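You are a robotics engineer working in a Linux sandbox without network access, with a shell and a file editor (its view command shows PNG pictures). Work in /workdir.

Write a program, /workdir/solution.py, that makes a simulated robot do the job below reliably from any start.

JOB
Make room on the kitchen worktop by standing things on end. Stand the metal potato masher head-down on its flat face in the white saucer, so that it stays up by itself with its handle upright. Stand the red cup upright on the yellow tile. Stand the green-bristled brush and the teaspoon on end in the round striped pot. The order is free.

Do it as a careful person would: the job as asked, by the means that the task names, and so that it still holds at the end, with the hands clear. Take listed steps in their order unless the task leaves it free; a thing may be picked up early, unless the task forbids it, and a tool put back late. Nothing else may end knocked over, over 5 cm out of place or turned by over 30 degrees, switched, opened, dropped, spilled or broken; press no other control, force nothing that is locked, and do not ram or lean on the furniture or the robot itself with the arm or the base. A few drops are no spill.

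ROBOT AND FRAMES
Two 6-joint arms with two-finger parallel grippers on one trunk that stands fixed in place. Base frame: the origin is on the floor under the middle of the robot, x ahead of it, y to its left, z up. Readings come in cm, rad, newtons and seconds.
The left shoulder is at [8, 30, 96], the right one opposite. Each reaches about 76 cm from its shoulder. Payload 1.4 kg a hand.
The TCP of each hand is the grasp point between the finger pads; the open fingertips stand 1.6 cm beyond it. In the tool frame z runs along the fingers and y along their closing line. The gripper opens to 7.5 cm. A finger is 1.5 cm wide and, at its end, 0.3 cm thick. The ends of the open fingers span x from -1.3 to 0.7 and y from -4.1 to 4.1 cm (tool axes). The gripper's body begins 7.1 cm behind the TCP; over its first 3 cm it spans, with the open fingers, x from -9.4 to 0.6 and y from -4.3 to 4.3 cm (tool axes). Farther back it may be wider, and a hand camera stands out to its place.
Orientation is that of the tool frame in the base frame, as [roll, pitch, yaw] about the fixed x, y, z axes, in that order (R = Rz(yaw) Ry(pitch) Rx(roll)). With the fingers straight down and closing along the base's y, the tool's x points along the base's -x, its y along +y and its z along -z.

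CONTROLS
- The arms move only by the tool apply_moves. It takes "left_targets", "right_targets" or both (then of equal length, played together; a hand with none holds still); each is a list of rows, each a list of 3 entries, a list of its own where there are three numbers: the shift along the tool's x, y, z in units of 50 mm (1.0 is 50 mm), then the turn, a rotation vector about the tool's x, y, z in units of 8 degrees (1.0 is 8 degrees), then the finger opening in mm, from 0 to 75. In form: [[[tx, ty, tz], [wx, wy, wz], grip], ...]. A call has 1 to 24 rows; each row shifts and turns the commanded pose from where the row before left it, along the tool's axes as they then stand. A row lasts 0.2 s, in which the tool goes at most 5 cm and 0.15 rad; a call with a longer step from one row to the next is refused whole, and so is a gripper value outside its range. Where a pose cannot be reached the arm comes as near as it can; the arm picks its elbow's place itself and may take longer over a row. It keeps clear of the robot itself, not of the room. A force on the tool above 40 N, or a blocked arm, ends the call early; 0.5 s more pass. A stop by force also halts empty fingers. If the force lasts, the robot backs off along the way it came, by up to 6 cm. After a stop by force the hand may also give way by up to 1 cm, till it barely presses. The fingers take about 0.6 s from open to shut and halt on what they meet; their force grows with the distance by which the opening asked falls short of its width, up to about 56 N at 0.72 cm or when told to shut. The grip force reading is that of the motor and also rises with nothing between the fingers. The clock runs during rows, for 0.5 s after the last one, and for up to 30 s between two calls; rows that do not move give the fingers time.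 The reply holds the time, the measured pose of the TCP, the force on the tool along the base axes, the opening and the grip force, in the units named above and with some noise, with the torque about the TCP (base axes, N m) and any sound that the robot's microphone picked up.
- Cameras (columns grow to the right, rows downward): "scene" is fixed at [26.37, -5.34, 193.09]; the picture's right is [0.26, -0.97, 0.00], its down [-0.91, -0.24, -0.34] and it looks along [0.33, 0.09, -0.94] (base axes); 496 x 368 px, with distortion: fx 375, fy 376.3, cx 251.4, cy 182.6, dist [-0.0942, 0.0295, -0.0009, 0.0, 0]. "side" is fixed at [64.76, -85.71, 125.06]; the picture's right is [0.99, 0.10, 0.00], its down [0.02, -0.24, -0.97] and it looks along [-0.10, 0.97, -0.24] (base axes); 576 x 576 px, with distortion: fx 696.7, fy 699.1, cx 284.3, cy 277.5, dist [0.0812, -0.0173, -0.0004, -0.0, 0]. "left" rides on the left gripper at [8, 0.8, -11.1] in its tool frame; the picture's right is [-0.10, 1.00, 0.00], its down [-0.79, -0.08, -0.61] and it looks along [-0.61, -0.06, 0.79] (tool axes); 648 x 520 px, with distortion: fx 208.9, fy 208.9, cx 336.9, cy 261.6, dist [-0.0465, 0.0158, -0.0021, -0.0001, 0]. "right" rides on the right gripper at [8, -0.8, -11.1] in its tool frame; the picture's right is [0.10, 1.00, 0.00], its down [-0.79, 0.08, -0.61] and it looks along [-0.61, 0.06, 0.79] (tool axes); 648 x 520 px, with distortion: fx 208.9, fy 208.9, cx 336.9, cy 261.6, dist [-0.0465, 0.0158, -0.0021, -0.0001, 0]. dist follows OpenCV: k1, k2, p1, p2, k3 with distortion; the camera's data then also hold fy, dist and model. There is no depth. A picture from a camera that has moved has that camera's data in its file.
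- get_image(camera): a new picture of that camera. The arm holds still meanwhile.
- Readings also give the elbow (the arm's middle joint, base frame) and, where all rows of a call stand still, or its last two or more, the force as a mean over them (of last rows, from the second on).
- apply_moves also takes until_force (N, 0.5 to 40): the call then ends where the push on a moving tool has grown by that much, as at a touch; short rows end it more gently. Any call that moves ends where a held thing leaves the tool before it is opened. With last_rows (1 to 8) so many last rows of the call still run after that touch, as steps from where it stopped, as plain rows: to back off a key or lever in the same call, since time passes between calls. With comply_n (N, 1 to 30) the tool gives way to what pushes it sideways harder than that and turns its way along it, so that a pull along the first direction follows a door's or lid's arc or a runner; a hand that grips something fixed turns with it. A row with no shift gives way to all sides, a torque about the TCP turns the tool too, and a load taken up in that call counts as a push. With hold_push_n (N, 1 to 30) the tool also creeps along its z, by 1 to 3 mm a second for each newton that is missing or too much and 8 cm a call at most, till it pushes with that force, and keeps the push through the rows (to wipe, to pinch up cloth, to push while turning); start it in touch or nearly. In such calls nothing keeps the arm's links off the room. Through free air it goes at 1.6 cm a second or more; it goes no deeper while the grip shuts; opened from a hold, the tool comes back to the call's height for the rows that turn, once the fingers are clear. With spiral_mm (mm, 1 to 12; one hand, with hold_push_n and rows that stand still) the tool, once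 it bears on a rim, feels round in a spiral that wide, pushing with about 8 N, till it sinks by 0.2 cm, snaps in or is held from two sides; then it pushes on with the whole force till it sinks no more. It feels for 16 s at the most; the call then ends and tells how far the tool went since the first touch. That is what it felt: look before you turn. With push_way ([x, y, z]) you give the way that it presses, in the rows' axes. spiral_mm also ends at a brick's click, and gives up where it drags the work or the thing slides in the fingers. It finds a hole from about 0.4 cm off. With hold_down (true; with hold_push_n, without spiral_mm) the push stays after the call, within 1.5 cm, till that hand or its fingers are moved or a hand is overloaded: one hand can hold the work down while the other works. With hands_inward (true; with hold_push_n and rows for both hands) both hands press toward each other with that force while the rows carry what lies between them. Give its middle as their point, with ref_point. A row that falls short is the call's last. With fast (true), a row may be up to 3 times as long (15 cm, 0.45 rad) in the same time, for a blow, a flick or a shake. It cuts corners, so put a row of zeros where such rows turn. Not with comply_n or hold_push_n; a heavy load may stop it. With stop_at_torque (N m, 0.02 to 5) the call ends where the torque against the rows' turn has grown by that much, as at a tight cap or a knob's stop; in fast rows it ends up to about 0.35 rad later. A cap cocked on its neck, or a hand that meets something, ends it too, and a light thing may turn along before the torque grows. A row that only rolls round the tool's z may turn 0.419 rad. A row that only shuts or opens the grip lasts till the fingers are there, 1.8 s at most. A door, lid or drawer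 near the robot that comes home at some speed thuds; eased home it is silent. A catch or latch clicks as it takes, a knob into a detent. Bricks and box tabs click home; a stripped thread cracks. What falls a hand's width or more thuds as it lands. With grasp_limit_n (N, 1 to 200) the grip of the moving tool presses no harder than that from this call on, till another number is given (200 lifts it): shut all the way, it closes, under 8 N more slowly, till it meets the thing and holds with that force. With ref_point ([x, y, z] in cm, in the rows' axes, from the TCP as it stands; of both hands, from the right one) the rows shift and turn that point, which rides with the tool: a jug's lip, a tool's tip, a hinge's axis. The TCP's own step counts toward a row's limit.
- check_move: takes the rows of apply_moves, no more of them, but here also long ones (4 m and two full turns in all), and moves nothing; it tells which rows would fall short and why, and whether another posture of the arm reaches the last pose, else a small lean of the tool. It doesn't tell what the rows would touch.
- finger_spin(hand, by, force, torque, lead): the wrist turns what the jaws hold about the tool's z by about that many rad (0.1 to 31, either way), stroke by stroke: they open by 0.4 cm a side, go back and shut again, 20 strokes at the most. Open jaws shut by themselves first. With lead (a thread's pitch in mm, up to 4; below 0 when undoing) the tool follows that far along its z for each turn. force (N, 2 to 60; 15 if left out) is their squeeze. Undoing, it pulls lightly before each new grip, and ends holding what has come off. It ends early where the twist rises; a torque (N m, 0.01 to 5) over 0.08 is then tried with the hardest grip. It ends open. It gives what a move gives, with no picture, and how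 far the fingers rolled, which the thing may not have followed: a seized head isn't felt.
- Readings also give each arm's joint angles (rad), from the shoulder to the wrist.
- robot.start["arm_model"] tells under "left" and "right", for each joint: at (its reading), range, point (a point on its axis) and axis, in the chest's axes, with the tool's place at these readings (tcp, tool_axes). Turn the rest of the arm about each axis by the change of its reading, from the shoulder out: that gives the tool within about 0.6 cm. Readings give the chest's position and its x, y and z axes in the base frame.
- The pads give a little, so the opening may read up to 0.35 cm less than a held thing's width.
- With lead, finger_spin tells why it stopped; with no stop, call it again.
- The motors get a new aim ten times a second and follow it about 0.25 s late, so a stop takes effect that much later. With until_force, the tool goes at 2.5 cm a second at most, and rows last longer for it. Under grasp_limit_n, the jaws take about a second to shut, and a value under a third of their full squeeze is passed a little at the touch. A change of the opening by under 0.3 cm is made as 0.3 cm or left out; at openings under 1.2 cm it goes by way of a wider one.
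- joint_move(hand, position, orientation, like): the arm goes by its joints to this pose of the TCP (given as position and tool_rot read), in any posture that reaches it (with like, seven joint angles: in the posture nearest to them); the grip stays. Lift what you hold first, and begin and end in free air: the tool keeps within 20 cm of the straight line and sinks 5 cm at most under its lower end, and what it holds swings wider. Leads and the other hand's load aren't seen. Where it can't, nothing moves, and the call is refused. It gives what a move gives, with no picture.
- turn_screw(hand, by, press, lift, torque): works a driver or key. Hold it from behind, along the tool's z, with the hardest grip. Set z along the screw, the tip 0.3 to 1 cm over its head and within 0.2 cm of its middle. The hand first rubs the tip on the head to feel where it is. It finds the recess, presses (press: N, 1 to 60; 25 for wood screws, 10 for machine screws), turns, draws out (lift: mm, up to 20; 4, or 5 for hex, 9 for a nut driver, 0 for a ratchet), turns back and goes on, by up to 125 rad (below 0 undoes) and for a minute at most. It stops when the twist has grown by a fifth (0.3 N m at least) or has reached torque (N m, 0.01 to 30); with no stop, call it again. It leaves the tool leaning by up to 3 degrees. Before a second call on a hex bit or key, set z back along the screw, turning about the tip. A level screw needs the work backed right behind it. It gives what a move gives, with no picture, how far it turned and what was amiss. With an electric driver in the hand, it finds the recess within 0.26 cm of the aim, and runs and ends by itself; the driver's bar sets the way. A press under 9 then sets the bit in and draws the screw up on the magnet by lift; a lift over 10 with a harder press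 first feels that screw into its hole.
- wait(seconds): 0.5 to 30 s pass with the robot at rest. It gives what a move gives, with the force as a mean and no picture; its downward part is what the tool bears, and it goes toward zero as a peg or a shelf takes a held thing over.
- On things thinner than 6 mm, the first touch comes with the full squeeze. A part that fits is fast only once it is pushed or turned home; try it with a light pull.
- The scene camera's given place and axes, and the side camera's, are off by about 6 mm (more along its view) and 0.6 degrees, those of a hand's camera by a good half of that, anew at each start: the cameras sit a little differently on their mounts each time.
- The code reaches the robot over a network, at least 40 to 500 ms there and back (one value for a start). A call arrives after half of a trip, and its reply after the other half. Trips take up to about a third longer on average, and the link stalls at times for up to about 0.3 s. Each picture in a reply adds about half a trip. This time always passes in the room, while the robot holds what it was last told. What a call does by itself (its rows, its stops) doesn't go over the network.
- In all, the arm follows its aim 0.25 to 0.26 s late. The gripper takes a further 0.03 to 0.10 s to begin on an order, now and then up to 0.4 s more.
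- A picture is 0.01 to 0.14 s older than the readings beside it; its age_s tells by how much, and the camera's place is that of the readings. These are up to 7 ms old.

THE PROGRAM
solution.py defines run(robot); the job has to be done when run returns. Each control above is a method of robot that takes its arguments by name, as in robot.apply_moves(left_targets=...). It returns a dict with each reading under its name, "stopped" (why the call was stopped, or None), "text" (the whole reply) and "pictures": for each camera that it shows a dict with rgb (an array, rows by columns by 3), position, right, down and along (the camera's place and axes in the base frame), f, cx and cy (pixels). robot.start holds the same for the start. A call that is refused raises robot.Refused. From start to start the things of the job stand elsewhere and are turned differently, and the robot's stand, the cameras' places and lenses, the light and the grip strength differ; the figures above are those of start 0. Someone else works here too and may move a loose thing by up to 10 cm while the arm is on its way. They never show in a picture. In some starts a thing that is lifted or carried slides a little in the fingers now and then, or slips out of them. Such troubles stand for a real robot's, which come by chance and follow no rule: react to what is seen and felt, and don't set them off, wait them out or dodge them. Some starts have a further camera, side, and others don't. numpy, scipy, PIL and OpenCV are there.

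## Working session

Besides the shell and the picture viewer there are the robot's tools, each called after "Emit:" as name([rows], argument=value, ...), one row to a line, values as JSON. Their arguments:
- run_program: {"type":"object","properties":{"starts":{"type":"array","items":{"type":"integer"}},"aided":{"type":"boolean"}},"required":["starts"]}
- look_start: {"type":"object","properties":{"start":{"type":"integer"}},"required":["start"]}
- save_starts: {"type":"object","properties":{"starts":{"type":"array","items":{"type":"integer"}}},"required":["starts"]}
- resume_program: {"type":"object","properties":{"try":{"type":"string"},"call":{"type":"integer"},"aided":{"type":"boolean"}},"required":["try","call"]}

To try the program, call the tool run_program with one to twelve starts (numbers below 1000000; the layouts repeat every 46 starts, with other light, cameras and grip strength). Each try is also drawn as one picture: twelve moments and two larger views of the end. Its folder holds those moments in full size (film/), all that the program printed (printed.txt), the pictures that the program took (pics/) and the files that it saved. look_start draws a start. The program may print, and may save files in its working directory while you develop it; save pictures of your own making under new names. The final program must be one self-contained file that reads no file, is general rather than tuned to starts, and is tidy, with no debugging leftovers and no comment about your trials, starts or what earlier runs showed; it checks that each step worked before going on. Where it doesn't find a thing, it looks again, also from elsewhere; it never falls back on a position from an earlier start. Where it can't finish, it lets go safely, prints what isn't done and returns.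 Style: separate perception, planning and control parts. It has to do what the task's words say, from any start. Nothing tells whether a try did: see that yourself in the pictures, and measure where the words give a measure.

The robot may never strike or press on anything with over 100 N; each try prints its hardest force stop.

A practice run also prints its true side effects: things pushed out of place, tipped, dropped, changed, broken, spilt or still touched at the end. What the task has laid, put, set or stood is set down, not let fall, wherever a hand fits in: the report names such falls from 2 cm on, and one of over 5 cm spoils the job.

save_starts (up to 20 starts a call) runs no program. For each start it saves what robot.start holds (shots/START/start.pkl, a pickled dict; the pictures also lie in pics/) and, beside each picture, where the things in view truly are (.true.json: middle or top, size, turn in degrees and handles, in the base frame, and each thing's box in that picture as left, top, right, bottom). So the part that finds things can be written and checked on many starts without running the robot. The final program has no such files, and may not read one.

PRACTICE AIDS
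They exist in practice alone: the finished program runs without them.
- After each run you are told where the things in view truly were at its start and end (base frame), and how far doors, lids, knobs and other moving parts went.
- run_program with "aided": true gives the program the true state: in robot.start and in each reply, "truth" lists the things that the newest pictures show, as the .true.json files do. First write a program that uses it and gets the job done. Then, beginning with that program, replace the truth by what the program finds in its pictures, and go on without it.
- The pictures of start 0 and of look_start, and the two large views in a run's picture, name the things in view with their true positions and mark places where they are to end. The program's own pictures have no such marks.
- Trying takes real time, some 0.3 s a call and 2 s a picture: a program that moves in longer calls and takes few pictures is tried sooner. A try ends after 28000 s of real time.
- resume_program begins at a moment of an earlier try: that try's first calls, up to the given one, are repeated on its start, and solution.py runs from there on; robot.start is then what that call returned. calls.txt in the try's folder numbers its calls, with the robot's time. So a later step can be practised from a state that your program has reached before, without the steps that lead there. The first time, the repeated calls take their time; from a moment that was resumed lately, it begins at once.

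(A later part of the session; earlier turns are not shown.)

```bash
cd /workdir; cat src/p7*.py
```

```text
# ======================================================================
# Planning: free space, routes and viewpoints
# ======================================================================

class Space:
    """Where one arm can go, as things stand."""

    FAR = 1e3
    # Boxes around the fixed kitchen, from the hob's front knob: the worktop, the hob, its
    # knobs and grates, what stands along the wall, the boiler, the tap and the side counter.
    KITCHEN = np.array([((-14.7, -FAR, -FAR), (FAR, FAR, 0)), ((-7.3, -5.3, -FAR), (FAR, FAR, 0.8)),
                        ((-1.8, -1.8, -FAR), (FAR, 1.8, 3.6)), ((-5, 7, -FAR), (FAR, FAR, 6)),
                        ((30, -FAR, -FAR), (FAR, FAR, FAR)), ((8, -FAR, 43), (FAR, FAR, FAR)),
                        ((16, -FAR, -FAR), (FAR, -86, FAR)), ((-FAR, -FAR, -FAR), (FAR, -101, FAR))])
    TRUNK = np.array([((-FAR, -FAR, -FAR), (12, FAR, 99))])
    UNSEEN = np.array([((28, -FAR, -FAR), (FAR, FAR, 104)), ((48, -FAR, -FAR), (FAR, FAR, FAR)),
                       ((-FAR, -FAR, -FAR), (FAR, -62, FAR))])
    PADDING = np.where(np.arange(len(Body.RADII)) < len(Body.RADII) + Body.FINGERS.start, 0.8, 0)
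    BRUSH_IN_POT = np.array([((-8, -8, 9), (8, 8, 22))])
    MARGIN, STEP = 3.0, 1.5

    def __init__(self, eyes, hand, other_balls=None):
        world = eyes.world
        self.eyes, self.hand, self.arm = eyes, hand, eyes.calibration.arms[hand]
        self.things = [thing for thing in world.standing() if not thing.stowed]
        self.load = next((thing for thing in world.loose if thing.hand == hand), None)
        self.other = eyes.balls(opposite(hand)) if other_balls is None else other_balls
        boxes = [self.TRUNK]
        if world.hob.pose is not None:
            boxes.append(self.KITCHEN + origin(world.hob.pose))
        if any(thing.pose is None for thing in (world.hob, world.masher, world.pot)):
            boxes.append(self.UNSEEN)
        if world.brush.stowed:
            boxes.append(self.BRUSH_IN_POT + origin(world.pot.pose))
        self.boxes = np.concatenate(boxes)
        self.random = np.random.default_rng(0)

    def room(self, points, ignore=()):
        """Distance from points to the nearest obstacle, the other arm included."""
        flat = points.reshape(-1, 3).astype(np.float32)
        axes = np.ascontiguousarray(flat.T)
        gaps = np.full(len(flat), self.FAR, np.float32)
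        for low, high in self.boxes[..., None].astype(np.float32):
            gaps = np.minimum(gaps, np.maximum(low - axes, axes - high).max(0))

        def near(cloud, reach):
            low, high = np.float32([cloud.min(0) - reach, cloud.max(0) + reach])[..., None]
            return np.flatnonzero(((axes > low) & (axes < high)).all(0))

        for thing in self.things:
            if thing not in ignore:
                some = near(thing.points(), 9)
                local = apply(inverse(thing.pose).astype(np.float32), flat[some])
                gaps[some] = np.minimum(gaps[some], thing.shape.distance(local))
        some = near(self.other, 14)
        radii = np.resize(Body.RADII, len(self.other)) + 2
        gaps[some] = np.minimum(gaps[some], (cdist(flat[some], self.other) - radii).min(1))
        return gaps.reshape(points.shape[:-1])

    def clearance(self, q, opening, load=None, ignore=()):
        """Least gap around the arm, and around the points of a load in its tool frame."""
        links = self.arm.links(q)
        gaps = self.room(Body.centres(links, opening), ignore) - Body.RADII - self.PADDING
        if load is not None:
            gaps = np.concatenate([gaps, self.room(apply(links[-1], load), ignore)], -1)
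        return np.where(self.arm.leeway(q) > -0.02, gaps.min(-1), -self.FAR)

    def _free(self, start, goal, opening, load, margin):
        """Whether a straight path in joint space keeps a margin, which may narrow toward its ends."""
        path = subdivide(start, goal, lambda q: Body.centres(self.arm.links(q), opening), self.STEP)
        gaps = self.clearance(path, opening, load)
        steps = np.arange(len(path))
        wanted = np.minimum(gaps[0] + 0.05 * steps, gaps[-1] + 0.05 * steps[::-1]) - 0.3
        return np.all(gaps >= np.minimum(wanted, margin))

    def _escapes(self, q):
        """Postures with the tool raised, or drawn back toward the shoulder."""
        tool = self.arm.tool(q)
        inward = unit((self.arm.base - origin(tool)) * (1, 1, 0))
        back, up = grid((0, 6, 13), (0, 4, 9, 16))
        tools = shift(back[1:, None] * inward + up[1:, None] * UP) @ tool
        return self.arm.within_limits(self.arm.joints(tools), self.arm.ELBOW_IN_TRANSIT)

    def route(self, start, goal, opening):
        """Corners of a short free path in joint space, or None.

        Stops are scattered around the straight path. Those that can be reached from either end
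        are collected, the nearest first, until two of them can be joined.
        """
        load = None if self.load is None else apply(self.load.grasp, self.load.shape.hull)
        if self._free(start, goal, opening, load, self.MARGIN):
            return [goal]
        shares, scales = self.random.uniform((0, 0.05), (1, 0.8), (1000, 2)).T[..., None]
        stops = start + shares * (goal - start) + scales * self.random.normal(size=(1000, 6))
        stops = stops[(self.arm.leeway(stops) > 0.05) & (stops[:, 2] > self.arm.ELBOW_IN_TRANSIT)]
        stops = stops[self.clearance(stops, opening, load) > self.MARGIN]
        weights = np.array([2, 2, 1.5, 1, 1, 0.5])
        stops = stops[np.argsort(cdist(stops * weights, np.array([start, goal]) * weights).sum(1))]
        escapes = np.stack([self._escapes(start), self._escapes(goal)], 1).reshape(-1, 6)
        escapes = escapes[self.clearance(escapes, opening, load) > self.MARGIN / 2]
        stops = np.concatenate([stops[:6], escapes, stops[6:40], stops[40::6]])
        for margin in (self.MARGIN, self.MARGIN / 2.5):
            trees = [[start]], [[goal]]
            for stop in stops:
                links = [next((branch for branch in tree[:6]
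                               if self._free(branch[-1], stop, opening, load, margin)), None)
                         for tree in trees]
                if links[0] and links[1]:
                    return links[0][1:] + [stop] + links[1][::-1]
                for tree, link in zip(trees, links):
                    if link:
                        tree.insert(1, link + [stop])
        return None

    def viewpoints(self, points, direction, screens, unlike=()):
        """Postures whose camera sees the points, best first.

        Good ones are close, lie in the direction from the points and differ from those in unlike.
        """
        q, tools = self.eyes.postures[self.hand]
        cameras = tools @ self.eyes.calibration.mount(self.hand)
        lens = self.eyes.lenses[self.hand]
        clear = cv2.erode(np.float32(~lens.hidden), np.ones((25, 25)), borderValue=0)
        shown = sample(clear, lens.pixels(apply(inverse(cameras), points))) > 0.5
        q, cameras, shown = (a[shown.mean(1) > 0.6] for a in (q, cameras, shown))
        eye = origin(cameras)[:, None]
        rays = unit(points - eye)
        own = Body.centres(self.arm.links(q), 7.5)[:, Body.LINKS]
        shown &= ~overlaps(rays, own - eye, Body.RADII[Body.LINKS] + 0.5)
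        shown &= ~overlaps(rays, self.other - eye, np.resize(Body.RADII, len(self.other)) + 0.3)
        for centre, radius in screens:
            shown &= in_sight(points - eye, (centre - eye), radius)
        toward = eye[:, 0] - points.mean(0)
        cost = np.maximum(np.linalg.norm(toward, axis=1), 20) * (2 - unit(toward) @ unit(direction))
        cost += 250 * (1 - shown.mean(1)) + 2 * np.abs(q - self.eyes.motion.joints[self.hand]).max(1)
        for earlier in unlike:
            cost += 40 * np.exp(-np.sum((q - earlier) ** 2, 1) / 1.5)
        q = q[np.argsort(cost)[:1500]]
        return q[self.clearance(q, 7.5) > self.MARGIN]


# ======================================================================
# Planning: grasps and placements
# ======================================================================

APPROACH, LIFT, RETREAT = 7.0, 3.0, 6.0


@dataclass
class Hold:
    """Ways to grip a thing, with the width that the fingers must pass and a cost.

    tools are the tool's poses in the thing's frame before the fingers shut, seated after.
    Holds of one kind end up seated alike.
    """
    tools: np.ndarray
    seated: np.ndarray
    width: np.ndarray
    cost: np.ndarray
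    kind: np.ndarray

    def __getitem__(self, index):
        return Hold(*(values[index] for values in vars(self).values()))

    def cheapest(self):
        """The cheapest possible hold of each kind."""
        order = ranked(self.cost)
        return self[order[np.sort(np.unique(self.kind[order], return_index=True)[1])]]


def ranked(cost):
    """The numbers of the finite costs, lowest first."""
    return np.argsort(cost)[:np.isfinite(cost).sum()]


def strain(arm, q, least=0.02):
    """A cost that grows toward the joints' ends, and is infinite below the least leeway."""
    leeway = arm.leeway(q)
    return np.where(leeway > least, 1.5 * np.clip(1 - leeway / 0.3, 0, 1) ** 2, np.inf)


def crowding(gap, least):
    """A cost that grows as a gap narrows, and is infinite below the least."""
    return np.where(gap >= least, 2 * np.clip(1 - (gap - least) / 1.2, 0, 1) ** 2, np.inf)


def spread_for(width):
    """The opening with which the fingers pass over a width."""
    return np.minimum(width + 2.0, 7.5)


def pinches(thing, places, closings, slants, depth=0.0):
    """Holds at places (x, y, z, width, cost), from all round each closing direction.

    closings turn the closing line from the thing's y about its z. slants (a level swing and a dip
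    in degrees, and a cost) set that line askew, which the fingers straighten out as they shut.
    The place comes to lie depth beyond the TCP, or as much more as the worktop demands.
    """
    places, slants = np.array(places, float), np.array(slants) * (DEG, DEG, 1)
    p, closing, angle, s = grid(range(len(places)), np.array(closings) * DEG,
                                np.arange(0, 360, 5) * DEG, range(len(slants)))
    swing, dip, slant_cost = slants[s].T
    width = np.ceil(4 * (places[p, 3] + 1.5 * np.abs(np.sin(swing))) / np.cos(swing)) / 4
    aimed = turn("z", closing) @ turn("y", angle)
    up = thing.pose[2, :3]
    turns = swing[:, None] * up, dip[:, None] * np.cross(aimed[:, :3, 1], up)
    tools = (screw(np.c_[places[p, :3], turns[0]]) @ screw(np.c_[0 * turns[1], turns[1]])) @ aimed
    height, down, aslant = (thing.pose @ tools)[:, 2, [3, 2, 1]].T * np.c_[[1, -1, 1]]
    tip_z, tip_radius = Body.FINGER[0, 1:]
    missing = WORKTOP + tip_radius + np.abs(aslant) * (width + 1) / 2 - height
    depths = np.maximum(depth, tip_z + missing / np.maximum(down, 0.1))
    back = shift(0, 0, -depths)
    hold = Hold(tools @ back, shift(places[p, :3]) @ aimed @ back, width,
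                places[p, 4] + slant_cost, np.arange(len(p)) // len(slants))
    return hold[(depths < 1.5) & (down > -0.1)]


def holds(world, thing):
    """All ways to grip a thing as it lies or stands now."""
    if thing is world.cup:
        return pinches(thing, [(0, 0, 3.8, 6.2, 0), (0, 0, 4.5, 6.2, 0.2), (0, 0, 5.1, 6.4, 0.8)],
                       range(0, 360, 15), [(0, 0, 0)], 0.2)
    slants = [(swing, dip, (swing / 18) ** 2 + (dip / 4.5) ** 2)
              for swing in range(-40, 41, 10) for dip in (-8, -4, 0, 4, 8)]
    if thing is world.masher:
        places = [(0, 0, z, 1.6, abs(z - 16) / 10) for z in np.arange(11, 23, 1.5)]
        if thing.pose[2, 2] > 0.7:
            return pinches(thing, places, (0, 180), [(a, 0, (a / 25) ** 2) for a in range(-30, 31, 6)])
        return pinches(thing, places, (90, 270) if abs(thing.pose[2, 1]) > 0.7 else (0, 180), slants)
    if thing is world.brush:
        places = [(x, 0, 0.55, 1.9, 0) for x in (-7, -5, -4, -3, -1, 1)]
        places += [(2.2, 0, 0.55, 2.3, 0), (3.6, 0, 0.55, 3.4, 0.3), (5.2, 0, 0.55, 3.4, 0.5)]
        hold = pinches(thing, places, (0, 180), slants)
        # Slanted fingers would jam on the shoulder between handle and head.
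        return hold[(hold.width < 3.3) | (np.abs(hold.tools[:, 0, 1]) < 0.2)]
    places = [(-5.5, 0, 0.18, 0.7, 0.8), (-4.7, 0, 0.27, 0.7, 0.3), (-4, 0, 0.35, 0.7, 0),
              (-3.2, 0, 0.5, 0.7, 0), (-2.4, 0, 0.63, 0.7, 0), (0, 0, 1.0, 0.45, 0.5)]
    return pinches(thing, places, (0, 180), slants)


def pick_costs(space, thing, poses, hold):
    """What it costs an arm to approach, grip and lift a thing at poses, one for each hold."""
    tools = poses @ hold.tools
    stops = [tools @ shift(0, 0, -back) for back in (0, 2.5, APPROACH)] + [shift(LIFT * UP) @ tools]
    q = space.arm.joints(np.stack(stops, 1))
    cost = strain(space.arm, q).max(1)
    for width in np.unique(hold.width[np.isfinite(cost)]):
        some = np.flatnonzero((hold.width == width) & np.isfinite(cost))
        opening = spread_for(width)
        into_thing = hold.tools[some] @ inverse(tools[some])
        balls = apply(into_thing[:, None], Body.centres(space.arm.links(q[some, :2]), opening))
        to_thing = thing.shape.distance(balls) - Body.RADII - space.PADDING
        # Judged a little higher too, since the fingertips may touch the worktop.
        raised = space.arm.joints(shift(0.9 * UP) @ tools[some])
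        cost[some] += crowding(space.clearance(raised, opening, ignore=[thing]), 0.3)
        cost[some] += crowding(space.clearance(q[some, 0], opening, ignore=[thing]), -0.6) / 10
        cost[some] += crowding(space.clearance(q[some, 2], 7.5, ignore=[thing]), 1.0) / 2
        cost[some] += crowding(to_thing.min((1, 2)), 0.1) / 2
        swung = apply(tools[some] @ inverse(hold.seated[some]), thing.shape.hull[:12])
        swung[..., 2] = np.maximum(swung[..., 2], WORKTOP + 2)
        cost[some] += crowding(space.room(swung, ignore=[thing]).min(1), -0.5)
    return cost


@dataclass
class Berth:
    """Where a thing is to stand on a base. It comes in from above, and is checked at some stops.

    At the end it is pressed down a little. stances are its upright poses, with costs. Each of the
    variants is an offset and a lean along the hand's heading, a height to let go at, and a cost.
    """
    base: Thing
    floor: float
    stops: tuple
    press: float
    stances: list
    variants: np.ndarray

    @property
    def centre(self):
        return origin(self.base.pose) + self.floor * UP

    def placements(self, thing, hold):
        """Tool poses that set a thing down here: the holds' numbers, the poses and the costs."""
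        numbers, tools, costs = [], [], []
        heading, variant = grid(np.arange(-100, 101, 8) * DEG, range(len(self.variants)))
        aside, lean, height, cost = self.variants[variant].T
        for stance, stance_cost in self.stances:
            points = apply(stance, thing.shape.hull)
            foot = points[points[:, 2] < points[:, 2].min() + 0.5]
            low, high = foot.min(0), foot.max(0)
            held = shift(-np.r_[(low + high)[:2] / 2, low[2]]) @ stance @ hold.seated
            forward = held[:, :3, 2] * (1, 1, 0) - 0.01 * held[:, :3, 0]
            facing_ahead = turn("z", -np.arctan2(forward[:, 1], forward[:, 0]))
            raised = height + np.abs(np.sin(lean)) * (high - low)[:2].min() / 2
            spots = shift(self.centre) @ turn("z", heading) @ shift(aside, 0, raised) @ turn("y", lean)
            fitting = np.flatnonzero(held[:, 2, 2] < 0.2)
            tools.append((spots @ (facing_ahead @ held)[fitting, None]).reshape(-1, 4, 4))
            numbers.append(np.repeat(fitting, len(spots)))
            costs.append(np.tile(cost + stance_cost, len(fitting)))
        return np.concatenate(numbers), np.concatenate(tools), np.concatenate(costs)


def berth(world, thing):
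    """Where the job wants a thing."""
    upright = [(np.eye(4), 0)]
    if thing is world.masher:
        return Berth(world.saucer, world.SAUCER_FLOOR, (6.0, 2.0), 0.4, upright, np.zeros((1, 4)))
    if thing is world.cup:
        aside, lean = grid((0, -0.8, -1.5, -2.1), np.arange(-12, 7, 3) * DEG)
        return Berth(world.tile, world.TILE_TOP, (LIFT,), 1.3, upright,
                     np.c_[aside, lean, 0 * lean, aside ** 2 + 15 * np.abs(lean)])
    # The spoon is to lean away from the hand, which leaves the near side to the brush.
    ends, best_aside, best_lean = ((0, 1), 0.7, 6 * DEG) if thing is world.spoon else ((1.5, 0), -0.7, 0)
    stances = [(turn("y", side * 90 * DEG), cost) for side, cost in zip((1, -1), ends)]
    aside, lean, height = grid((-0.7, 0, 0.7), np.array([-6, 0, 6]) * DEG, (0.2, 0.8, 1.4))
    cost = np.abs(aside - best_aside) + 5 * np.abs(lean - best_lean) + 1.5 * height
    return Berth(world.pot, world.POT_FLOOR, (world.POT_RIM + 1.5, world.POT_RIM - 4), 0, stances,
                 np.c_[aside, lean, height, cost])


@dataclass
class Layby:
    """Poses on the bare worktop, with costs, in which a thing may be laid down for a new grip."""
    poses: np.ndarray
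    costs: np.ndarray
    base, centre, stops, press = None, WORKTOP * UP, (LIFT,), 0.4

    def placements(self, thing, hold):
        numbers, spots = grid(np.arange(len(hold.cost)), np.arange(len(self.poses)))
        return numbers, self.poses[spots] @ hold.seated[numbers], self.costs[spots]


def best_placements(space, thing, place, hold, near=None):
    """The holds with which an arm can set a thing down, cheapest first, and their tool poses.

    An arm that holds it already, in the posture near, makes do with narrower margins.
    """
    leeway, gap = (0.02, 0.3) if near is None else (-0.02, 0)
    found = []
    for some in batches(len(hold.cost), 30):
        numbers, tools, cost = place.placements(thing, hold[some])
        q = space.arm.joints(tools)
        cost = cost + hold.cost[some[numbers]] + 0.3 * np.abs(q[:, 4:]).sum(1)
        cost += strain(space.arm, q, leeway)
        if near is not None:
            cost += 2 * np.abs(q - near).max(1)
        best = ranked(cost)[:3000]
        found.append((some[numbers[best]], tools[best], cost[best]))
    numbers, tools, cost = map(np.concatenate, zip(*found))
    opening = spread_for(hold.width.min(initial=7.5))

    def along(some, rises):
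        """The cost of the way in and out for some placements."""
        path = shift(rises[:, None] * UP) @ tools[some, None]
        q = space.arm.joints(np.concatenate([path, tools[some, None] @ shift(0, 0, -RETREAT)], 1))
        points = apply(path @ inverse(hold.seated[numbers[some], None]), thing.shape.hull[:20])
        points[..., 2] = np.maximum(points[..., 2], place.centre[2] + 1.5)
        gaps = space.clearance(q, opening, ignore=[thing]).min(1)
        return (strain(space.arm, q, leeway).max(1) + crowding(gaps, gap)
                + crowding(space.room(points, ignore=[thing]).min((1, 2)), gap - 0.1))

    total = np.full(len(cost), np.inf)
    hopeful = ranked(cost)[:12000]
    lift = 0.9 * (place.base is None)
    for some in (hopeful[run] for run in batches(len(hopeful), 500)):
        if len(some) and cost[some[0]] < total.min() + 1.5:
            total[some] = cost[some] + along(some, np.array([lift]))
    some = ranked(total)[:700]
    total = cost[some] + along(some, np.linspace(lift, place.stops[0], int(place.stops[0] // 3) + 1))
    order = ranked(total)
    order = order[np.sort(np.unique(numbers[some[order]], return_index=True)[1])]
    return replace(hold[numbers[some[order]]], cost=total[order]), tools[some[order]]


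@dataclass
class Plan:
    """One hand takes a thing with a hold and sets it down at a place."""
    hand: str
    hold: Hold
    place: object


class Planner:
    """Chooses hand and hold for a thing. It may go by way of a layby, for a better grip."""

    DETOUR = 2.5

    def __init__(self, eyes, rests):
        self.eyes, self.world, self.rests = eyes, eyes.world, rests
        self.random = np.random.default_rng(0)

    def _spaces(self):
        """Each arm's free space while the other one rests."""
        arms = self.eyes.calibration.arms
        return [Space(self.eyes, hand, Body.centres(arms[other].links(self.rests[other]), 7.5))
                for hand, other in zip(HANDS, HANDS[::-1])]

    def _free_poses(self, thing, rest, count):
        """Poses on the bare worktop that leave room around a thing."""
        low, high = self.world.bare()
        places = self.random.uniform(low, high, (count, 2))
        poses = shift(*places.T, WORKTOP) @ turn("z", self.random.uniform(-np.pi, np.pi, count)) @ rest
        points = apply(poses, thing.shape.hull)
        free = ((points[..., :2] > low + 2.5) & (points[..., :2] < high - 2.5)).all((1, 2))
        for other in self.world.standing():
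            if other is not thing:
                free &= other.shape.distance(apply(inverse(other.pose), points)).min(1) > 2.5
        return poses[free]

    def _layby(self, thing, hold, spaces):
        """The poses from which a thing can best be taken to its berth."""
        poses = self._free_poses(thing, thing.nearest_rest(), 4000)
        costs = np.full(len(poses), np.inf)
        for space in spaces:
            good = best_placements(space, thing, berth(self.world, thing), hold.cheapest())[0][:25]
            for n, cost in enumerate(good.cost):
                picks = pick_costs(space, thing, poses, good[np.full(len(poses), n)])
                costs = np.minimum(costs, picks + cost)
        best = ranked(costs)[:250]
        return Layby(poses[best], costs[best] + self.DETOUR)

    def anywhere(self, thing):
        """A layby for a held thing that can't go where it should.

        Failing its usual rest it may take another, or be let go of as it hangs in the fingers.
        """
        rests = list(thing.shape.rests)
        for tool in tool_pose(np.zeros(3), 0, np.array([0, 30, 60]) * DEG):
            points = apply(tool, np.r_[apply(thing.grasp, thing.shape.hull), [1.6 * UP]])
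            rests.append(shift(-points[:, 2].min() * UP) @ tool @ thing.grasp)
        poses = [self._free_poses(thing, rest, 2000) for rest in rests]
        return Layby(np.concatenate(poses), np.repeat(4.0 * np.arange(len(rests)), list(map(len, poses))))

    def plans(self, thing, may_detour):
        """Plans for a thing, cheapest first."""
        hold, spaces = holds(self.world, thing), self._spaces()
        for miss in thing.misses:
            hold.cost = hold.cost + 2 * np.exp(-offset(hold.tools, miss) / 3)
        picks = [replace(hold, cost=hold.cost + pick_costs(space, thing, thing.pose, hold)).cheapest()
                 for space in spaces]

        def toward(place):
            found = [best_placements(space, thing, place, pick)[0] for space, pick in zip(spaces, picks)]
            return [Plan(hand, good[n], place) for hand, good in zip(HANDS, found)
                    for n in range(len(good.cost))]

        plans = toward(berth(self.world, thing))
        if not plans or may_detour and min(plan.hold.cost for plan in plans) > 2 * self.DETOUR:
            plans += toward(self._layby(thing, hold, spaces))
        return sorted(plans, key=lambda plan: plan.hold.cost)
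```

```bash
cd /workdir; cat src/p0*.py src/p5*.py; cat src/p2*.py
```

```text
"""Stand a masher in a saucer, a cup on a tile, and a brush and a teaspoon in a pot.

Lengths are in cm and angles in rad. A pose is a 4 x 4 matrix in the base frame;
most functions take whole arrays of poses at once.
"""
import collections
import contextlib
import copy
import itertools
from dataclasses import dataclass, field, replace

import cv2
import numpy as np
from scipy import ndimage, sparse
from scipy.spatial.distance import cdist
from scipy.spatial.transform import Rotation

HANDS = ("left", "right")
WORKTOP = 91.0
X, Y, UP = np.eye(3)
DEG = np.pi / 180


class Setback(Exception):
    """A step did not work out; the job looks again and decides anew."""




# ======================================================================
# Perception: fitting shapes to pictures
# ======================================================================

class Sight:
    """The evidence that one view gives for poses of a shape.

    The poses are given in a frame; screens are balls that hide what lies behind them.
    Edges that also show in a backdrop, a view from the same place, do not count.
    """

    GRAZING = 0.25

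    def __init__(self, view, shape, frame=np.eye(4), screens=(), lying=True, backdrop=None):
        self.view, self.shape = view, shape
        self.tones = view.tones() if backdrop is None else view.tones() - backdrop.tones()
        self.frame = inverse(view.pose) @ frame
        self.screens = [(apply(inverse(view.pose), centre).astype(np.float32), radius)
                        for centre, radius in screens]
        self.spots = [group for group in shape.spots if lying or group[0] != "wood"]

    def _open(self, points):
        """Whether the screens leave points in the camera's frame in sight."""
        return np.all([in_sight(points, *screen) for screen in self.screens], 0)

    def worth(self, pose):
        """The share of the outline that is seen, times the pixels to a centimetre."""
        distance = np.linalg.norm(apply(self.frame @ pose, self.shape.middle))
        return np.isfinite(self.edges(pose[None], 1.2)).mean() * self.view.focal[0] / distance

    def edges(self, poses, reach):
        """For each edge probe, by how much the contrast across it exceeds that along it.

        Pixels as far as reach to either side are compared. Unseen probes give nan.
        """
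        local = (self.frame @ poses).astype(np.float32)
        points, tangents, wide, thick, normals = self.shape.edges.transpose(1, 0, 2)
        rays = points - origin(inverse(local))[:, None]
        out = np.cross(tangents, rays)
        distance = np.sqrt(np.einsum("...i,...i", out, out)) + 1e-6
        extent = np.hypot(*(np.einsum("nmi,mi->nm", out, axis) for axis in (wide, thick))) / distance
        extent /= np.sqrt(np.maximum(1 - (extent / distance) ** 2, 0.2))
        least = (local[:, 2, :3] @ points.T + local[:, 2, 3:]) * (reach / self.view.focal[0])
        extent = np.where(extent > 0, np.maximum(extent, least), 0)
        outline = points + out * (extent / distance)[..., None]
        seen = apply(local, outline)
        uv = self.view.pixels(seen)
        along = reach * unit(self.view.pixels(apply(local, outline + 0.2 * tangents)) - uv)
        contrasts = []
        for step in (along[..., ::-1] * np.float32([1, -1]), along):
            change = sample(self.tones, uv + step) - sample(self.tones, uv - step)
            contrasts.append(1 / (1 + 4 * np.sqrt(change ** 2 @ np.float32([1, 4, 3]))))
        front = np.einsum("nmi,mi->nm", rays, normals) <= 0
        return np.where(front & self._open(seen), contrasts[1] - contrasts[0], np.nan)

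    def colours(self, poses):
        """How many colour probes are seen, and how well all the colours agree, from 0 to 1."""
        local = (self.frame @ poses).astype(np.float32)
        camera = origin(inverse(local))
        count, groups, agreement = (np.zeros(len(poses)) for _ in range(3))
        for colour, points, normals in self.spots:
            seen = apply(local, points)
            fit = self.view.colour(colour, self.view.pixels(seen))
            grazing = self.GRAZING * np.outer(*(np.linalg.norm(v, axis=1) for v in (camera, normals)))
            valid = camera @ normals.T - np.sum(points * normals, 1) >= grazing
            valid &= self._open(seen) & np.isfinite(fit)
            number = valid.sum(1)
            mean = np.where(valid, fit, 0).sum(1) / np.maximum(number, 1)
            agreement += np.log(0.05 + 0.95 * mean) * (number > 0)
            groups += number > 0
            count += number
        return count * (groups / max(len(self.spots), 1)), np.exp(agreement / np.maximum(groups, 1))


class Fit:
    """Searches for the pose with which a shape best explains some sights."""

    CHANCE_COLOUR, CHANCE_EDGE, NO_COLOUR, KEPT = 0.4, 0.1, 0.7, 12

    def __init__(self, sights):
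        self.sights = sights
        self.random = np.random.default_rng(0)

    def focused(self, pose, count):
        """A fit with those sights that show a pose best."""
        worths = np.array([sight.worth(pose) for sight in self.sights])
        return Fit([self.sights[n] for n in np.argsort(-worths)[:count] if worths[n] > 1])

    def score(self, poses, reach=None):
        """Evidence beyond chance, summed over the probes; without reach, of colours alone."""
        flat = poses.reshape(-1, 4, 4)
        total = np.zeros(len(flat))
        for sight, some in itertools.product(self.sights, batches(len(flat), 3000)):
            count, agreement = sight.colours(flat[some])
            total[some] += count * (agreement - self.CHANCE_COLOUR)
            if reach:
                total[some] += np.nansum(sight.edges(flat[some], reach) - self.CHANCE_EDGE, 1)
        return total.reshape(poses.shape[:-2])

    def quality(self, pose):
        """How many whole outlines the sights add up to, and how well they support a pose."""
        if not self.sights:
            return 0, 0
        edges = np.array([sight.edges(pose[None], 1.2)[0] for sight in self.sights])
        count, agreement = np.array([sight.colours(pose[None]) for sight in self.sights])[..., 0].T
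        seen = np.isfinite(edges).sum()
        colours = count @ agreement / count.sum() if count.any() else self.NO_COLOUR
        return seen / edges.shape[1], colours * np.nansum(edges) / max(seen, 1)

    def refine(self, pivot, tail, spread, reaches=(2, 1.5, 1.2, 1.2, 1.2), tries=48):
        """The best pose of the form pivot @ screw(twist) @ tail.

        A cross-entropy search for twists of about the given spread, one round for each reach.
        """
        best = np.zeros(6)
        steps = self.random.normal(size=(2 * tries, 6))
        for reach in reaches:
            steps[0] = 0
            twists = best + steps
            scores = self.score(pivot @ screw(twists * spread) @ tail, reach)
            scores -= 0.1 * np.sum(twists ** 2 * (spread > 0), -1)
            kept = twists[np.argsort(-scores)[:self.KEPT]]
            best = kept[0]
            steps = self.random.normal(size=(tries, self.KEPT)) @ (kept - best)
            steps *= self.random.uniform(0.3, 1.2, (tries, 1)) / np.sqrt(self.KEPT)
        return pivot @ screw(best * spread) @ tail

    def best_near(self, poses, spread, seeds=6):
        """The best pose near any of many guesses that lie close together."""
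        found = np.array([self.refine(np.eye(4), poses[n], spread, (2, 1.5, 1.2, 1.2), 64)
                          for n in np.argsort(-self.score(poses, 2))[:seeds]])
        return found[self.score(found, 1.2).argmax()]

    def search(self, pivots, tails, spread, seeds=5):
        """The best pose near any of many guesses, each a pivot with its tail."""
        poses = pivots @ tails
        chosen, scores = np.arange(len(poses)), 0
        for n, sight in enumerate(self.sights, 1):
            scores = scores + Fit([sight]).score(poses[chosen])
            order = np.argsort(-scores)[:max(len(poses) // (4 * n), 500)]
            chosen, scores = chosen[order], scores[order]
        chosen = chosen[:500]
        scores = self.score(poses[chosen], 3)
        marks = apply(poses[chosen], self.sights[0].shape.edges[::12, 0])
        found = []
        while len(found) < seeds and np.isfinite(scores).any():
            n = chosen[scores.argmax()]
            scores[np.linalg.norm(marks - marks[scores.argmax()], axis=-1).max(1) < 2.5] = -np.inf
            pose = self.focused(poses[n], 3).refine(pivots[n], tails[n], spread, (3, 2.5, 2, 1.5))
            found.append((self.score(pose, 1.5), pose, tails[n]))
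        _, pose, tail = max(found, key=lambda entry: entry[0])
        return self.focused(pose, 5).refine(pose @ inverse(tail), tail, spread / 3)


class Mosaic:
    """A view from above, merged from pictures, of what stands out from the wood around it.

    It finds a flat, shiny thing, which has no colour of its own.
    """

    CELL, REACH, HEIGHT = 0.25, 36, 0.8

    def __init__(self, views, low, high, blocks):
        x, y = np.meshgrid(*map(np.arange, low, high, [self.CELL] * 2), indexing="ij")
        self.places = np.stack([x, y, np.full(x.shape, WORKTOP + self.HEIGHT)], -1)
        total, weights = 0, 0.2
        for view in views:
            uv = view.project(self.places)
            flat = cv2.remap(view.rgb, uv, None, cv2.INTER_LINEAR, borderMode=cv2.BORDER_REPLICATE)
            odd = np.linalg.norm(np.log((flat + 20.0) / (cv2.medianBlur(flat, 25) + 20.0)), axis=2)
            ahead = [apply(inverse(view.pose), block) for block in blocks]
            covered = view.hidden | view.shadow(block for block in ahead if block[:, 2].min() > 1)
            rays = origin(view.pose) - self.places
            sharpness = view.focal[0] * rays[..., 2] / np.sum(rays ** 2, -1)
            weight = cv2.remap(np.uint8(~covered), uv, None, cv2.INTER_NEAREST)
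            weight = weight * np.minimum(sharpness / 3, 1) ** 2
            total, weights = total + weight * np.clip(odd / 0.3 - 0.3, 0, 1), weights + weight
        self.image = np.float32(total / weights)

    def _template(self, shape):
        """Weights that count for the shape's outline from above, and against a band around it."""
        steps = np.arange(-self.REACH, self.REACH + 1) * self.CELL
        points = np.stack(grid(steps, steps, np.arange(0.2, 1.2, 0.3)), 1)
        gaps = shape.distance(points).reshape(len(steps), len(steps), -1).min(-1)
        inside, band = gaps < 0.1, (gaps > 0.7) & (gaps < 1.8)
        return np.float32(inside / inside.sum() - 1.5 * band / band.sum())

    def matches(self, shape, count):
        """The level poses at which a shape fits best, and how well, up to 1."""
        template = self._template(shape)
        angles = np.arange(0, 360, 6.0)
        scores = np.array([cv2.filter2D(self.image, -1, cv2.warpAffine(
            template, cv2.getRotationMatrix2D((self.REACH, self.REACH), angle, 1), template.shape),
            borderType=cv2.BORDER_CONSTANT) for angle in angles])
        best = scores.max(0)
        peaks = np.argwhere(best == ndimage.maximum_filter(best, 9))
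        rows, columns = peaks[np.argsort(-best[tuple(peaks.T)])[:count]].T
        headings = angles[scores[:, rows, columns].argmax(0)] * DEG
        return (shift(self.places[rows, columns] - self.HEIGHT * UP) @ turn("z", headings),
                best[rows, columns])


# ======================================================================
# Shapes of the things and of the robot
# ======================================================================

def line(*corners, step=1.0):
    """Points along a polyline and its direction there. Further columns are carried along."""
    corners = np.array(corners, float)
    runs = np.diff(corners[:, :3], axis=0)
    marks = np.r_[0, np.cumsum(np.linalg.norm(runs, axis=1))]
    count = max(1, round(marks[-1] / step))
    at = (np.arange(count) + 0.5) * marks[-1] / count
    points = np.stack([np.interp(at, marks, column) for column in corners.T], 1)
    return points, unit(runs[np.searchsorted(marks, at) - 1])


def ring(radius, z, count, x=0.0):
    angles = 2 * np.pi * (np.arange(count) + 0.5) / count
    out = np.stack([np.cos(angles), np.sin(angles), 0 * angles], 1)
    return out * radius + [x, 0, z], np.cross(UP, out)


def box(x, y, z, step):
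    """Outline of a level rectangle, counter-clockwise."""
    return line((x, y, z), (-x, y, z), (-x, -y, z), (x, -y, z), (x, y, z), step=step)


def facing(tangents, slope):
    """Outward normals of a level outline, raised by slope; zero where seen from all sides."""
    if slope is None:
        return 0 * tangents
    return np.cross(tangents, UP) * np.cos(slope * DEG) + UP * np.sin(slope * DEG)


def crease(curve, slope=None):
    """Edge probes on a sharp edge: point, tangent, two half axes (none) and normal."""
    points, tangents = curve
    return np.stack([points, tangents, 0 * points, 0 * points, facing(tangents, slope)], 1)


def rod(curve, thin, normal=0):
    """Edge probes on both outlines of a rod; its points carry half width and half thickness."""
    points, tangents = curve
    across = unit(np.cross(tangents, thin))
    axes = [across * points[:, 3:4], np.cross(across, tangents) * points[:, 4:5], 0 * across + normal]
    return np.concatenate([np.stack([points[:, :3], side * tangents] + axes, 1)
                           for side in (1, -1)])


def spots(colour, *curves, slope=None, normal=0):
    """Colour probes: the colour's name, points and normals."""
    return (colour, np.concatenate([points[:, :3] for points, _ in curves]),
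            facing(np.concatenate([tangents for _, tangents in curves]), slope) + normal)


def lathe(*profile):
    """Dense points on a body of revolution, from (radius, z) corners."""
    points = line(*[(r, 0, z) for r, z in profile], step=0.25)[0]
    return np.concatenate([ring(r, z, 4 + int(r * 25))[0] for r, _, z in points])


def strip(*corners, thin):
    """Dense points in a rod; its corners carry half width and half thickness."""
    points, tangents = line(*corners, step=0.2)
    across = unit(np.cross(tangents, thin))
    return np.concatenate([points[:, :3] + a * across * points[:, 3:4]
                           + b * np.cross(across, tangents) * points[:, 4:5]
                           for a in np.linspace(-1, 1, 1 + 2 * int(4 * points[:, 3].max() + 1))
                           for b in (-1, 1)])


class Shape:
    """A thing in its own frame, whose origin is where it rests on the worktop.

    edges and spots are probes to find it with, solid is a cloud of points that fills it,
    and rests are the ways it can lie, the usual one first.
    """
    CELL, BORDER = 0.25, 5.0

    def __init__(self, name, edges, spots=(), solid=(), rests=(np.eye(4),)):
        self.name, self.spots, self.rests = name, spots, np.array(rests)
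        self.edges = np.concatenate(edges).astype(np.float32)
        self.middle = (self.edges[:, 0].min(0) + self.edges[:, 0].max(0)) / 2
        if solid:
            cloud = np.concatenate(solid)
            self.corner = cloud.min(0) - self.BORDER
            cells = np.rint((cloud - self.corner) / self.CELL).astype(int)
            empty = np.ones(cells.max(0) + int(self.BORDER / self.CELL), bool)
            empty[tuple(cells.T)] = False
            self.distances = (ndimage.distance_transform_edt(empty) * self.CELL).astype(np.float32)
            self.hull = self._spread_out(cloud, 40)

    @staticmethod
    def _spread_out(cloud, count):
        chosen, gaps = [], np.linalg.norm(cloud - cloud.mean(0), axis=1)
        for _ in range(count):
            chosen.append(cloud[gaps.argmax()])
            gaps = np.minimum(gaps if len(chosen) > 1 else np.inf,
                              np.linalg.norm(cloud - chosen[-1], axis=1))
        return np.array(chosen)

    def distance(self, points):
        """Distance from the thing to points given in its frame."""
        cells = np.ascontiguousarray((points.reshape(-1, 3) - self.corner).T, np.float32) / self.CELL
        inside = np.clip(cells, 0, np.float32(self.distances.shape)[:, None] - 1)
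        near = self.distances[tuple((inside + 0.5).astype(np.int32))]
        return (near + np.sqrt(np.sum((cells - inside) ** 2, 0)) * self.CELL).reshape(points.shape[:-1])


def masher_shape():
    handle = (0, 0, 7.5, 0.8, 0.22), (0, 0, 24.5, 0.8, 0.22)
    wires = [(x, 0, z, 0.22, 0.22) for x, z in ((-2.85, 0.7), (0, 7.4), (2.85, 0.7))]
    eye = [(1.13 * np.sin(a), 0, 25.7 - 1.13 * np.cos(a), 0.17, 0.17)
           for a in np.linspace(0, 2 * np.pi, 9)]
    plate = (-3.3, 0, 0.15, 1.75, 0.15), (3.3, 0, 0.15, 1.75, 0.15)
    return Shape(
        "masher",
        [rod(line(*handle, step=1.4), Y), rod(line(*wires, step=1.4), Y), rod(line(*eye), Y),
         crease(box(3.3, 1.75, 0.15, 1.0))],
        [spots("steel", line(*handle, step=2.5)), spots("dark", box(2.3, 0.9, 0.3, 2.2))],
        [strip(*handle, thin=Y), strip(*wires, thin=Y), strip(*eye, thin=Y), strip(*plate, thin=UP)],
        [np.eye(4), shift(0, 12, 1.75) @ turn("x", 93.4 * DEG),
         shift(12, 0, 3.3) @ turn("y", -94.5 * DEG)])


def cup_shape():
    body = (0, 0, 0.5, 2.78, 2.78), (0, 0, 5.9, 3.25, 3.25)
    handle = [(x, 0, z, 0.5, 0.5) for x, z in ((3.3, 5.0), (5.2, 5.0), (6.2, 4.4), (6.5, 3.3),
                                               (6.1, 2.1), (5.0, 1.45), (3.0, 1.3))]
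    return Shape(
        "cup",
        [rod(line(*body), Y), rod(line(*handle), Y, X + UP), crease(ring(2.97, 5.92, 20)),
         crease(ring(3.22, 5.95, 16), 150), crease(ring(2.68, 0.2, 16), -15)],
        [spots("red", ring(3.1, 4.6, 8), ring(2.85, 1.8, 8), slope=-5),
         spots("red", line(*handle[:4], step=0.9), normal=X + UP),
         spots("pale", ring(1.8, 5.9, 5), slope=90)],
        [lathe((0, 0), (2.65, 0), (3.2, 6)), strip(*handle, thin=Y)],
        [np.eye(4)] + [shift(0, 0, 2.6) @ turn("y", 84.3 * DEG) @ turn("z", side * 65 * DEG)
                       for side in (1, -1)])


def spoon_shape():
    handle = [(-7, 0, 0.12, 0.33, 0.1), (-5.5, 0, 0.18, 0.38, 0.1), (-4, 0, 0.35, 0.36, 0.1),
              (-2, 0, 0.7, 0.3, 0.1), (0, 0, 1.0, 0.22, 0.1), (2.3, 0, 1.3, 0.18, 0.1)]
    angles = np.linspace(0, 2 * np.pi, 17)
    rim = np.stack([4.72 - 2.3 * np.cos(angles), -1.45 * np.sin(angles),
                    1.05 + 0.25 * np.cos(angles)], 1)
    bowl = [(x, 0, 0.65, y, 0.3 * y) for x, y, _ in rim[8:] * (1, 1, 0)]
    return Shape(
        "teaspoon",
        [rod(line(*handle, step=0.8), UP), crease(line(*rim[1:-1], step=0.7)),
         crease(line((-7, 0.1, 0.12), (-7, -0.1, 0.12)))],
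        [],
        [strip(*handle, thin=UP), strip(*bowl, thin=UP)])


def brush_shape():
    handle = [(-10.3, 0, 0.55, 0.85, 0.5), (-7.5, 0, 0.55, 0.95, 0.5), (-3, 0, 0.55, 0.8, 0.5),
              (1, 0, 0.55, 0.95, 0.5), (4.3, 0, 0.55, 1.25, 0.5)]
    head = (4.3, 0, 0.55, 1.7, 0.55), (10.3, 0, 0.55, 1.75, 0.45)
    return Shape(
        "brush",
        [rod(line(*handle), UP), rod(line(*head), UP),
         crease(line((4.3, -1.2, 0.8), (4.3, 1.2, 0.8), step=0.6)),
         crease(line((10.3, -1.4, 0.55), (10.3, 1.4, 0.55), step=0.7)),
         crease(line((-10.3, -0.5, 0.55), (-10.3, 0.5, 0.55), step=0.5))],
        [spots("green", *[line((4.5, y, 0.7), (10.1, y, 0.7), step=1.4) for y in (-0.9, 0.9)])],
        [strip(*handle, thin=UP), strip(*head, thin=UP)])


def pot_shape():
    wall = ((3.6, 0), (4.0, 1.1), (5.3, 2.4), (6.0, 4.0), (6.3, 5.8), (5.9, 8.1), (5.5, 9.2),
            (4.9, 10.1), (3.7, 11.5), (3.3, 11.9), (2.9, 11.7))
    stripes = ((3.2, 11.95, None), (3.7, 11.55, 50), (4.9, 10.1, 35), (5.5, 9.15, 25),
               (5.8, 8.1, 15), (5.9, 3.9, -15))
    return Shape(
        "pot",
        [crease(ring(r, z, 16), slope) for r, z, slope in stripes],
        [spots("yellow", ring(4.3, 10.85, 10), slope=45),
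         spots("red", ring(5.2, 9.7, 8), ring(6.15, 7, 8), slope=20)],
        [lathe(*wall)])


def saucer_shape():
    return Shape(
        "saucer",
        [crease(ring(6.5, 1.2, 40)), crease(ring(3.8, 0.5, 8))],
        [spots("white", ring(5.5, 1.2, 10), ring(2.2, 0.5, 4)), spots("wood", ring(8.5, 0, 8))],
        [lathe((0, 0.4), (3.75, 0.4), (4.9, 1.2), (6.5, 1.6))])


def tile_shape():
    return Shape(
        "tile",
        [crease(box(5.2, 5.2, 1.2, 1.0))],
        [spots("yellow", box(4.3, 4.3, 1.2, 2.2)), spots("wood", ring(9.5, 0, 6))],
        [strip((-5.25, 0, 0.6, 5.25, 0.55), (5.25, 0, 0.6, 5.25, 0.55), thin=UP)])


def hob_shape():
    """The row of knobs, from the front one on, with the hob's and the worktop's edges."""
    knobs = (0, 12, 24)
    return Shape(
        "hob",
        [rod(line((x, 0, 1, 1.6, 1.6), (x, 0, 3.2, 1.5, 1.5), step=0.7), Y) for x in knobs]
        + [crease(line((-5, -5, 0.3), (30, -5, 0.3), step=3)),
           crease(line((-14.7, -60, 0), (-14.7, 10, 0), step=4))],
        [spots("dark", *[ring(0.6, 2.2, 3, x) for x in knobs]),
         spots("white", line((-5, -3.4, 0.6), (29, -3.4, 0.6), step=6)),
         spots("wood", line((-11, -20, 0), (-11, 10, 0), step=6))])


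def fingers_shape():
    """The open fingers' outlines toward the hand's camera, in the tool frame."""
    outline = np.array([(-4.1, 3.75, -3.65), (-0.45, 3.75, 1.25), (0.45, 3.8, 1.58),
                        (0.47, 4.05, 1.55), (0.75, 4.36, -1.55), (1.1, 5.75, -5.7)])
    return Shape("fingers", [crease(line(*outline * (1, side, 1), step=0.3)) for side in (1, -1)])


class Body:
    """Balls (x, y, z, radius) that fill an arm, in the frames of its links."""
    UPPER = [(0, 0, z, 3.5) for z in (15, 20)] + [(0, 0, 26.4, 4.8)]
    FORE = [(-4.5, 0, 3, 4.2)] + [(-6, 0, z, 3.2) for z in (8, 12, 16, 20)]
    WRIST = [(0, 0, 0, 4.5), (0, 0, 7.4, 3.8), (-6.6, 0, 7.4, 4.2)]
    HAND = ([(-4.4, 0, z, 3.2) for z in (-9, -12.5)] + [(-8, 0, -10, 2.4)]
            + [(x, y, -7.6, 1.9) for x in (-0.8, -4.4, -8) for y in (-3.2, 0, 3.2)]
            + [(x, 0, -11.4, 1.2) for x in (0.5, 3, 5.5)] + [(8.5, 0, -11.6, 2.1)])
    # Balls (x, z, radius) that lie behind a finger's pad, from the tip on.
    FINGER = np.array([(0, 1.15, 0.45), (0.1, 0.3, 0.55), (-0.9, 0, 0.55), (0.1, -0.9, 0.7),
                       (-1.9, -1.3, 0.7), (0, -2.4, 0.95), (-3.4, -2.9, 0.95), (-0.2, -4.3, 1.3),
                       (-5.6, -4.4, 1.1), (-0.3, -6, 1.4), (-8.4, -5.7, 1.3)])
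    RADII = np.r_[np.array(UPPER + FORE + WRIST + HAND)[:, 3], np.tile(FINGER[:, 2], 2)]
    LINKS = slice(0, len(UPPER + FORE + WRIST))
    FINGERS = slice(-2 * len(FINGER), None)

    @classmethod
    def centres(cls, links, opening):
        """The balls' centres, for the links' poses."""
        x, z, radius = cls.FINGER.T
        fingers = [np.stack([x, side * (opening / 2 + radius), z], 1) for side in (1, -1)]
        parts = [np.array(part)[:, :3] for part in (cls.UPPER, cls.FORE, cls.WRIST, cls.HAND)]
        parts[-1] = np.concatenate([parts[-1]] + fingers)
        return np.concatenate([apply(link, part) for link, part in zip(links, parts)], -2)

    @staticmethod
    def blocks(opening):
        """Corners of convex blocks that hold what a hand's camera sees of the hand."""
        finger = np.array([(0.6, 0, 1.7), (-0.6, 0, 1.5), (0.6, 0.4, 1.7), (1.2, 2.3, -5.4),
                           (1.2, 2.3, -6.6), (1.2, 0, -6.6), (-6, 0, -6), (-5, 2, -7)])
        return [(finger + (0, opening / 2, 0)) * (1, side, 1) for side in (1, -1)] + [
            np.stack(grid((1.1, -9), (-4.6, 4.6), (-5.9, -8.4)), 1),
            np.stack(grid((-1.5, -6), (-2.8, 2.8), (-8, -15)), 1)]
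```

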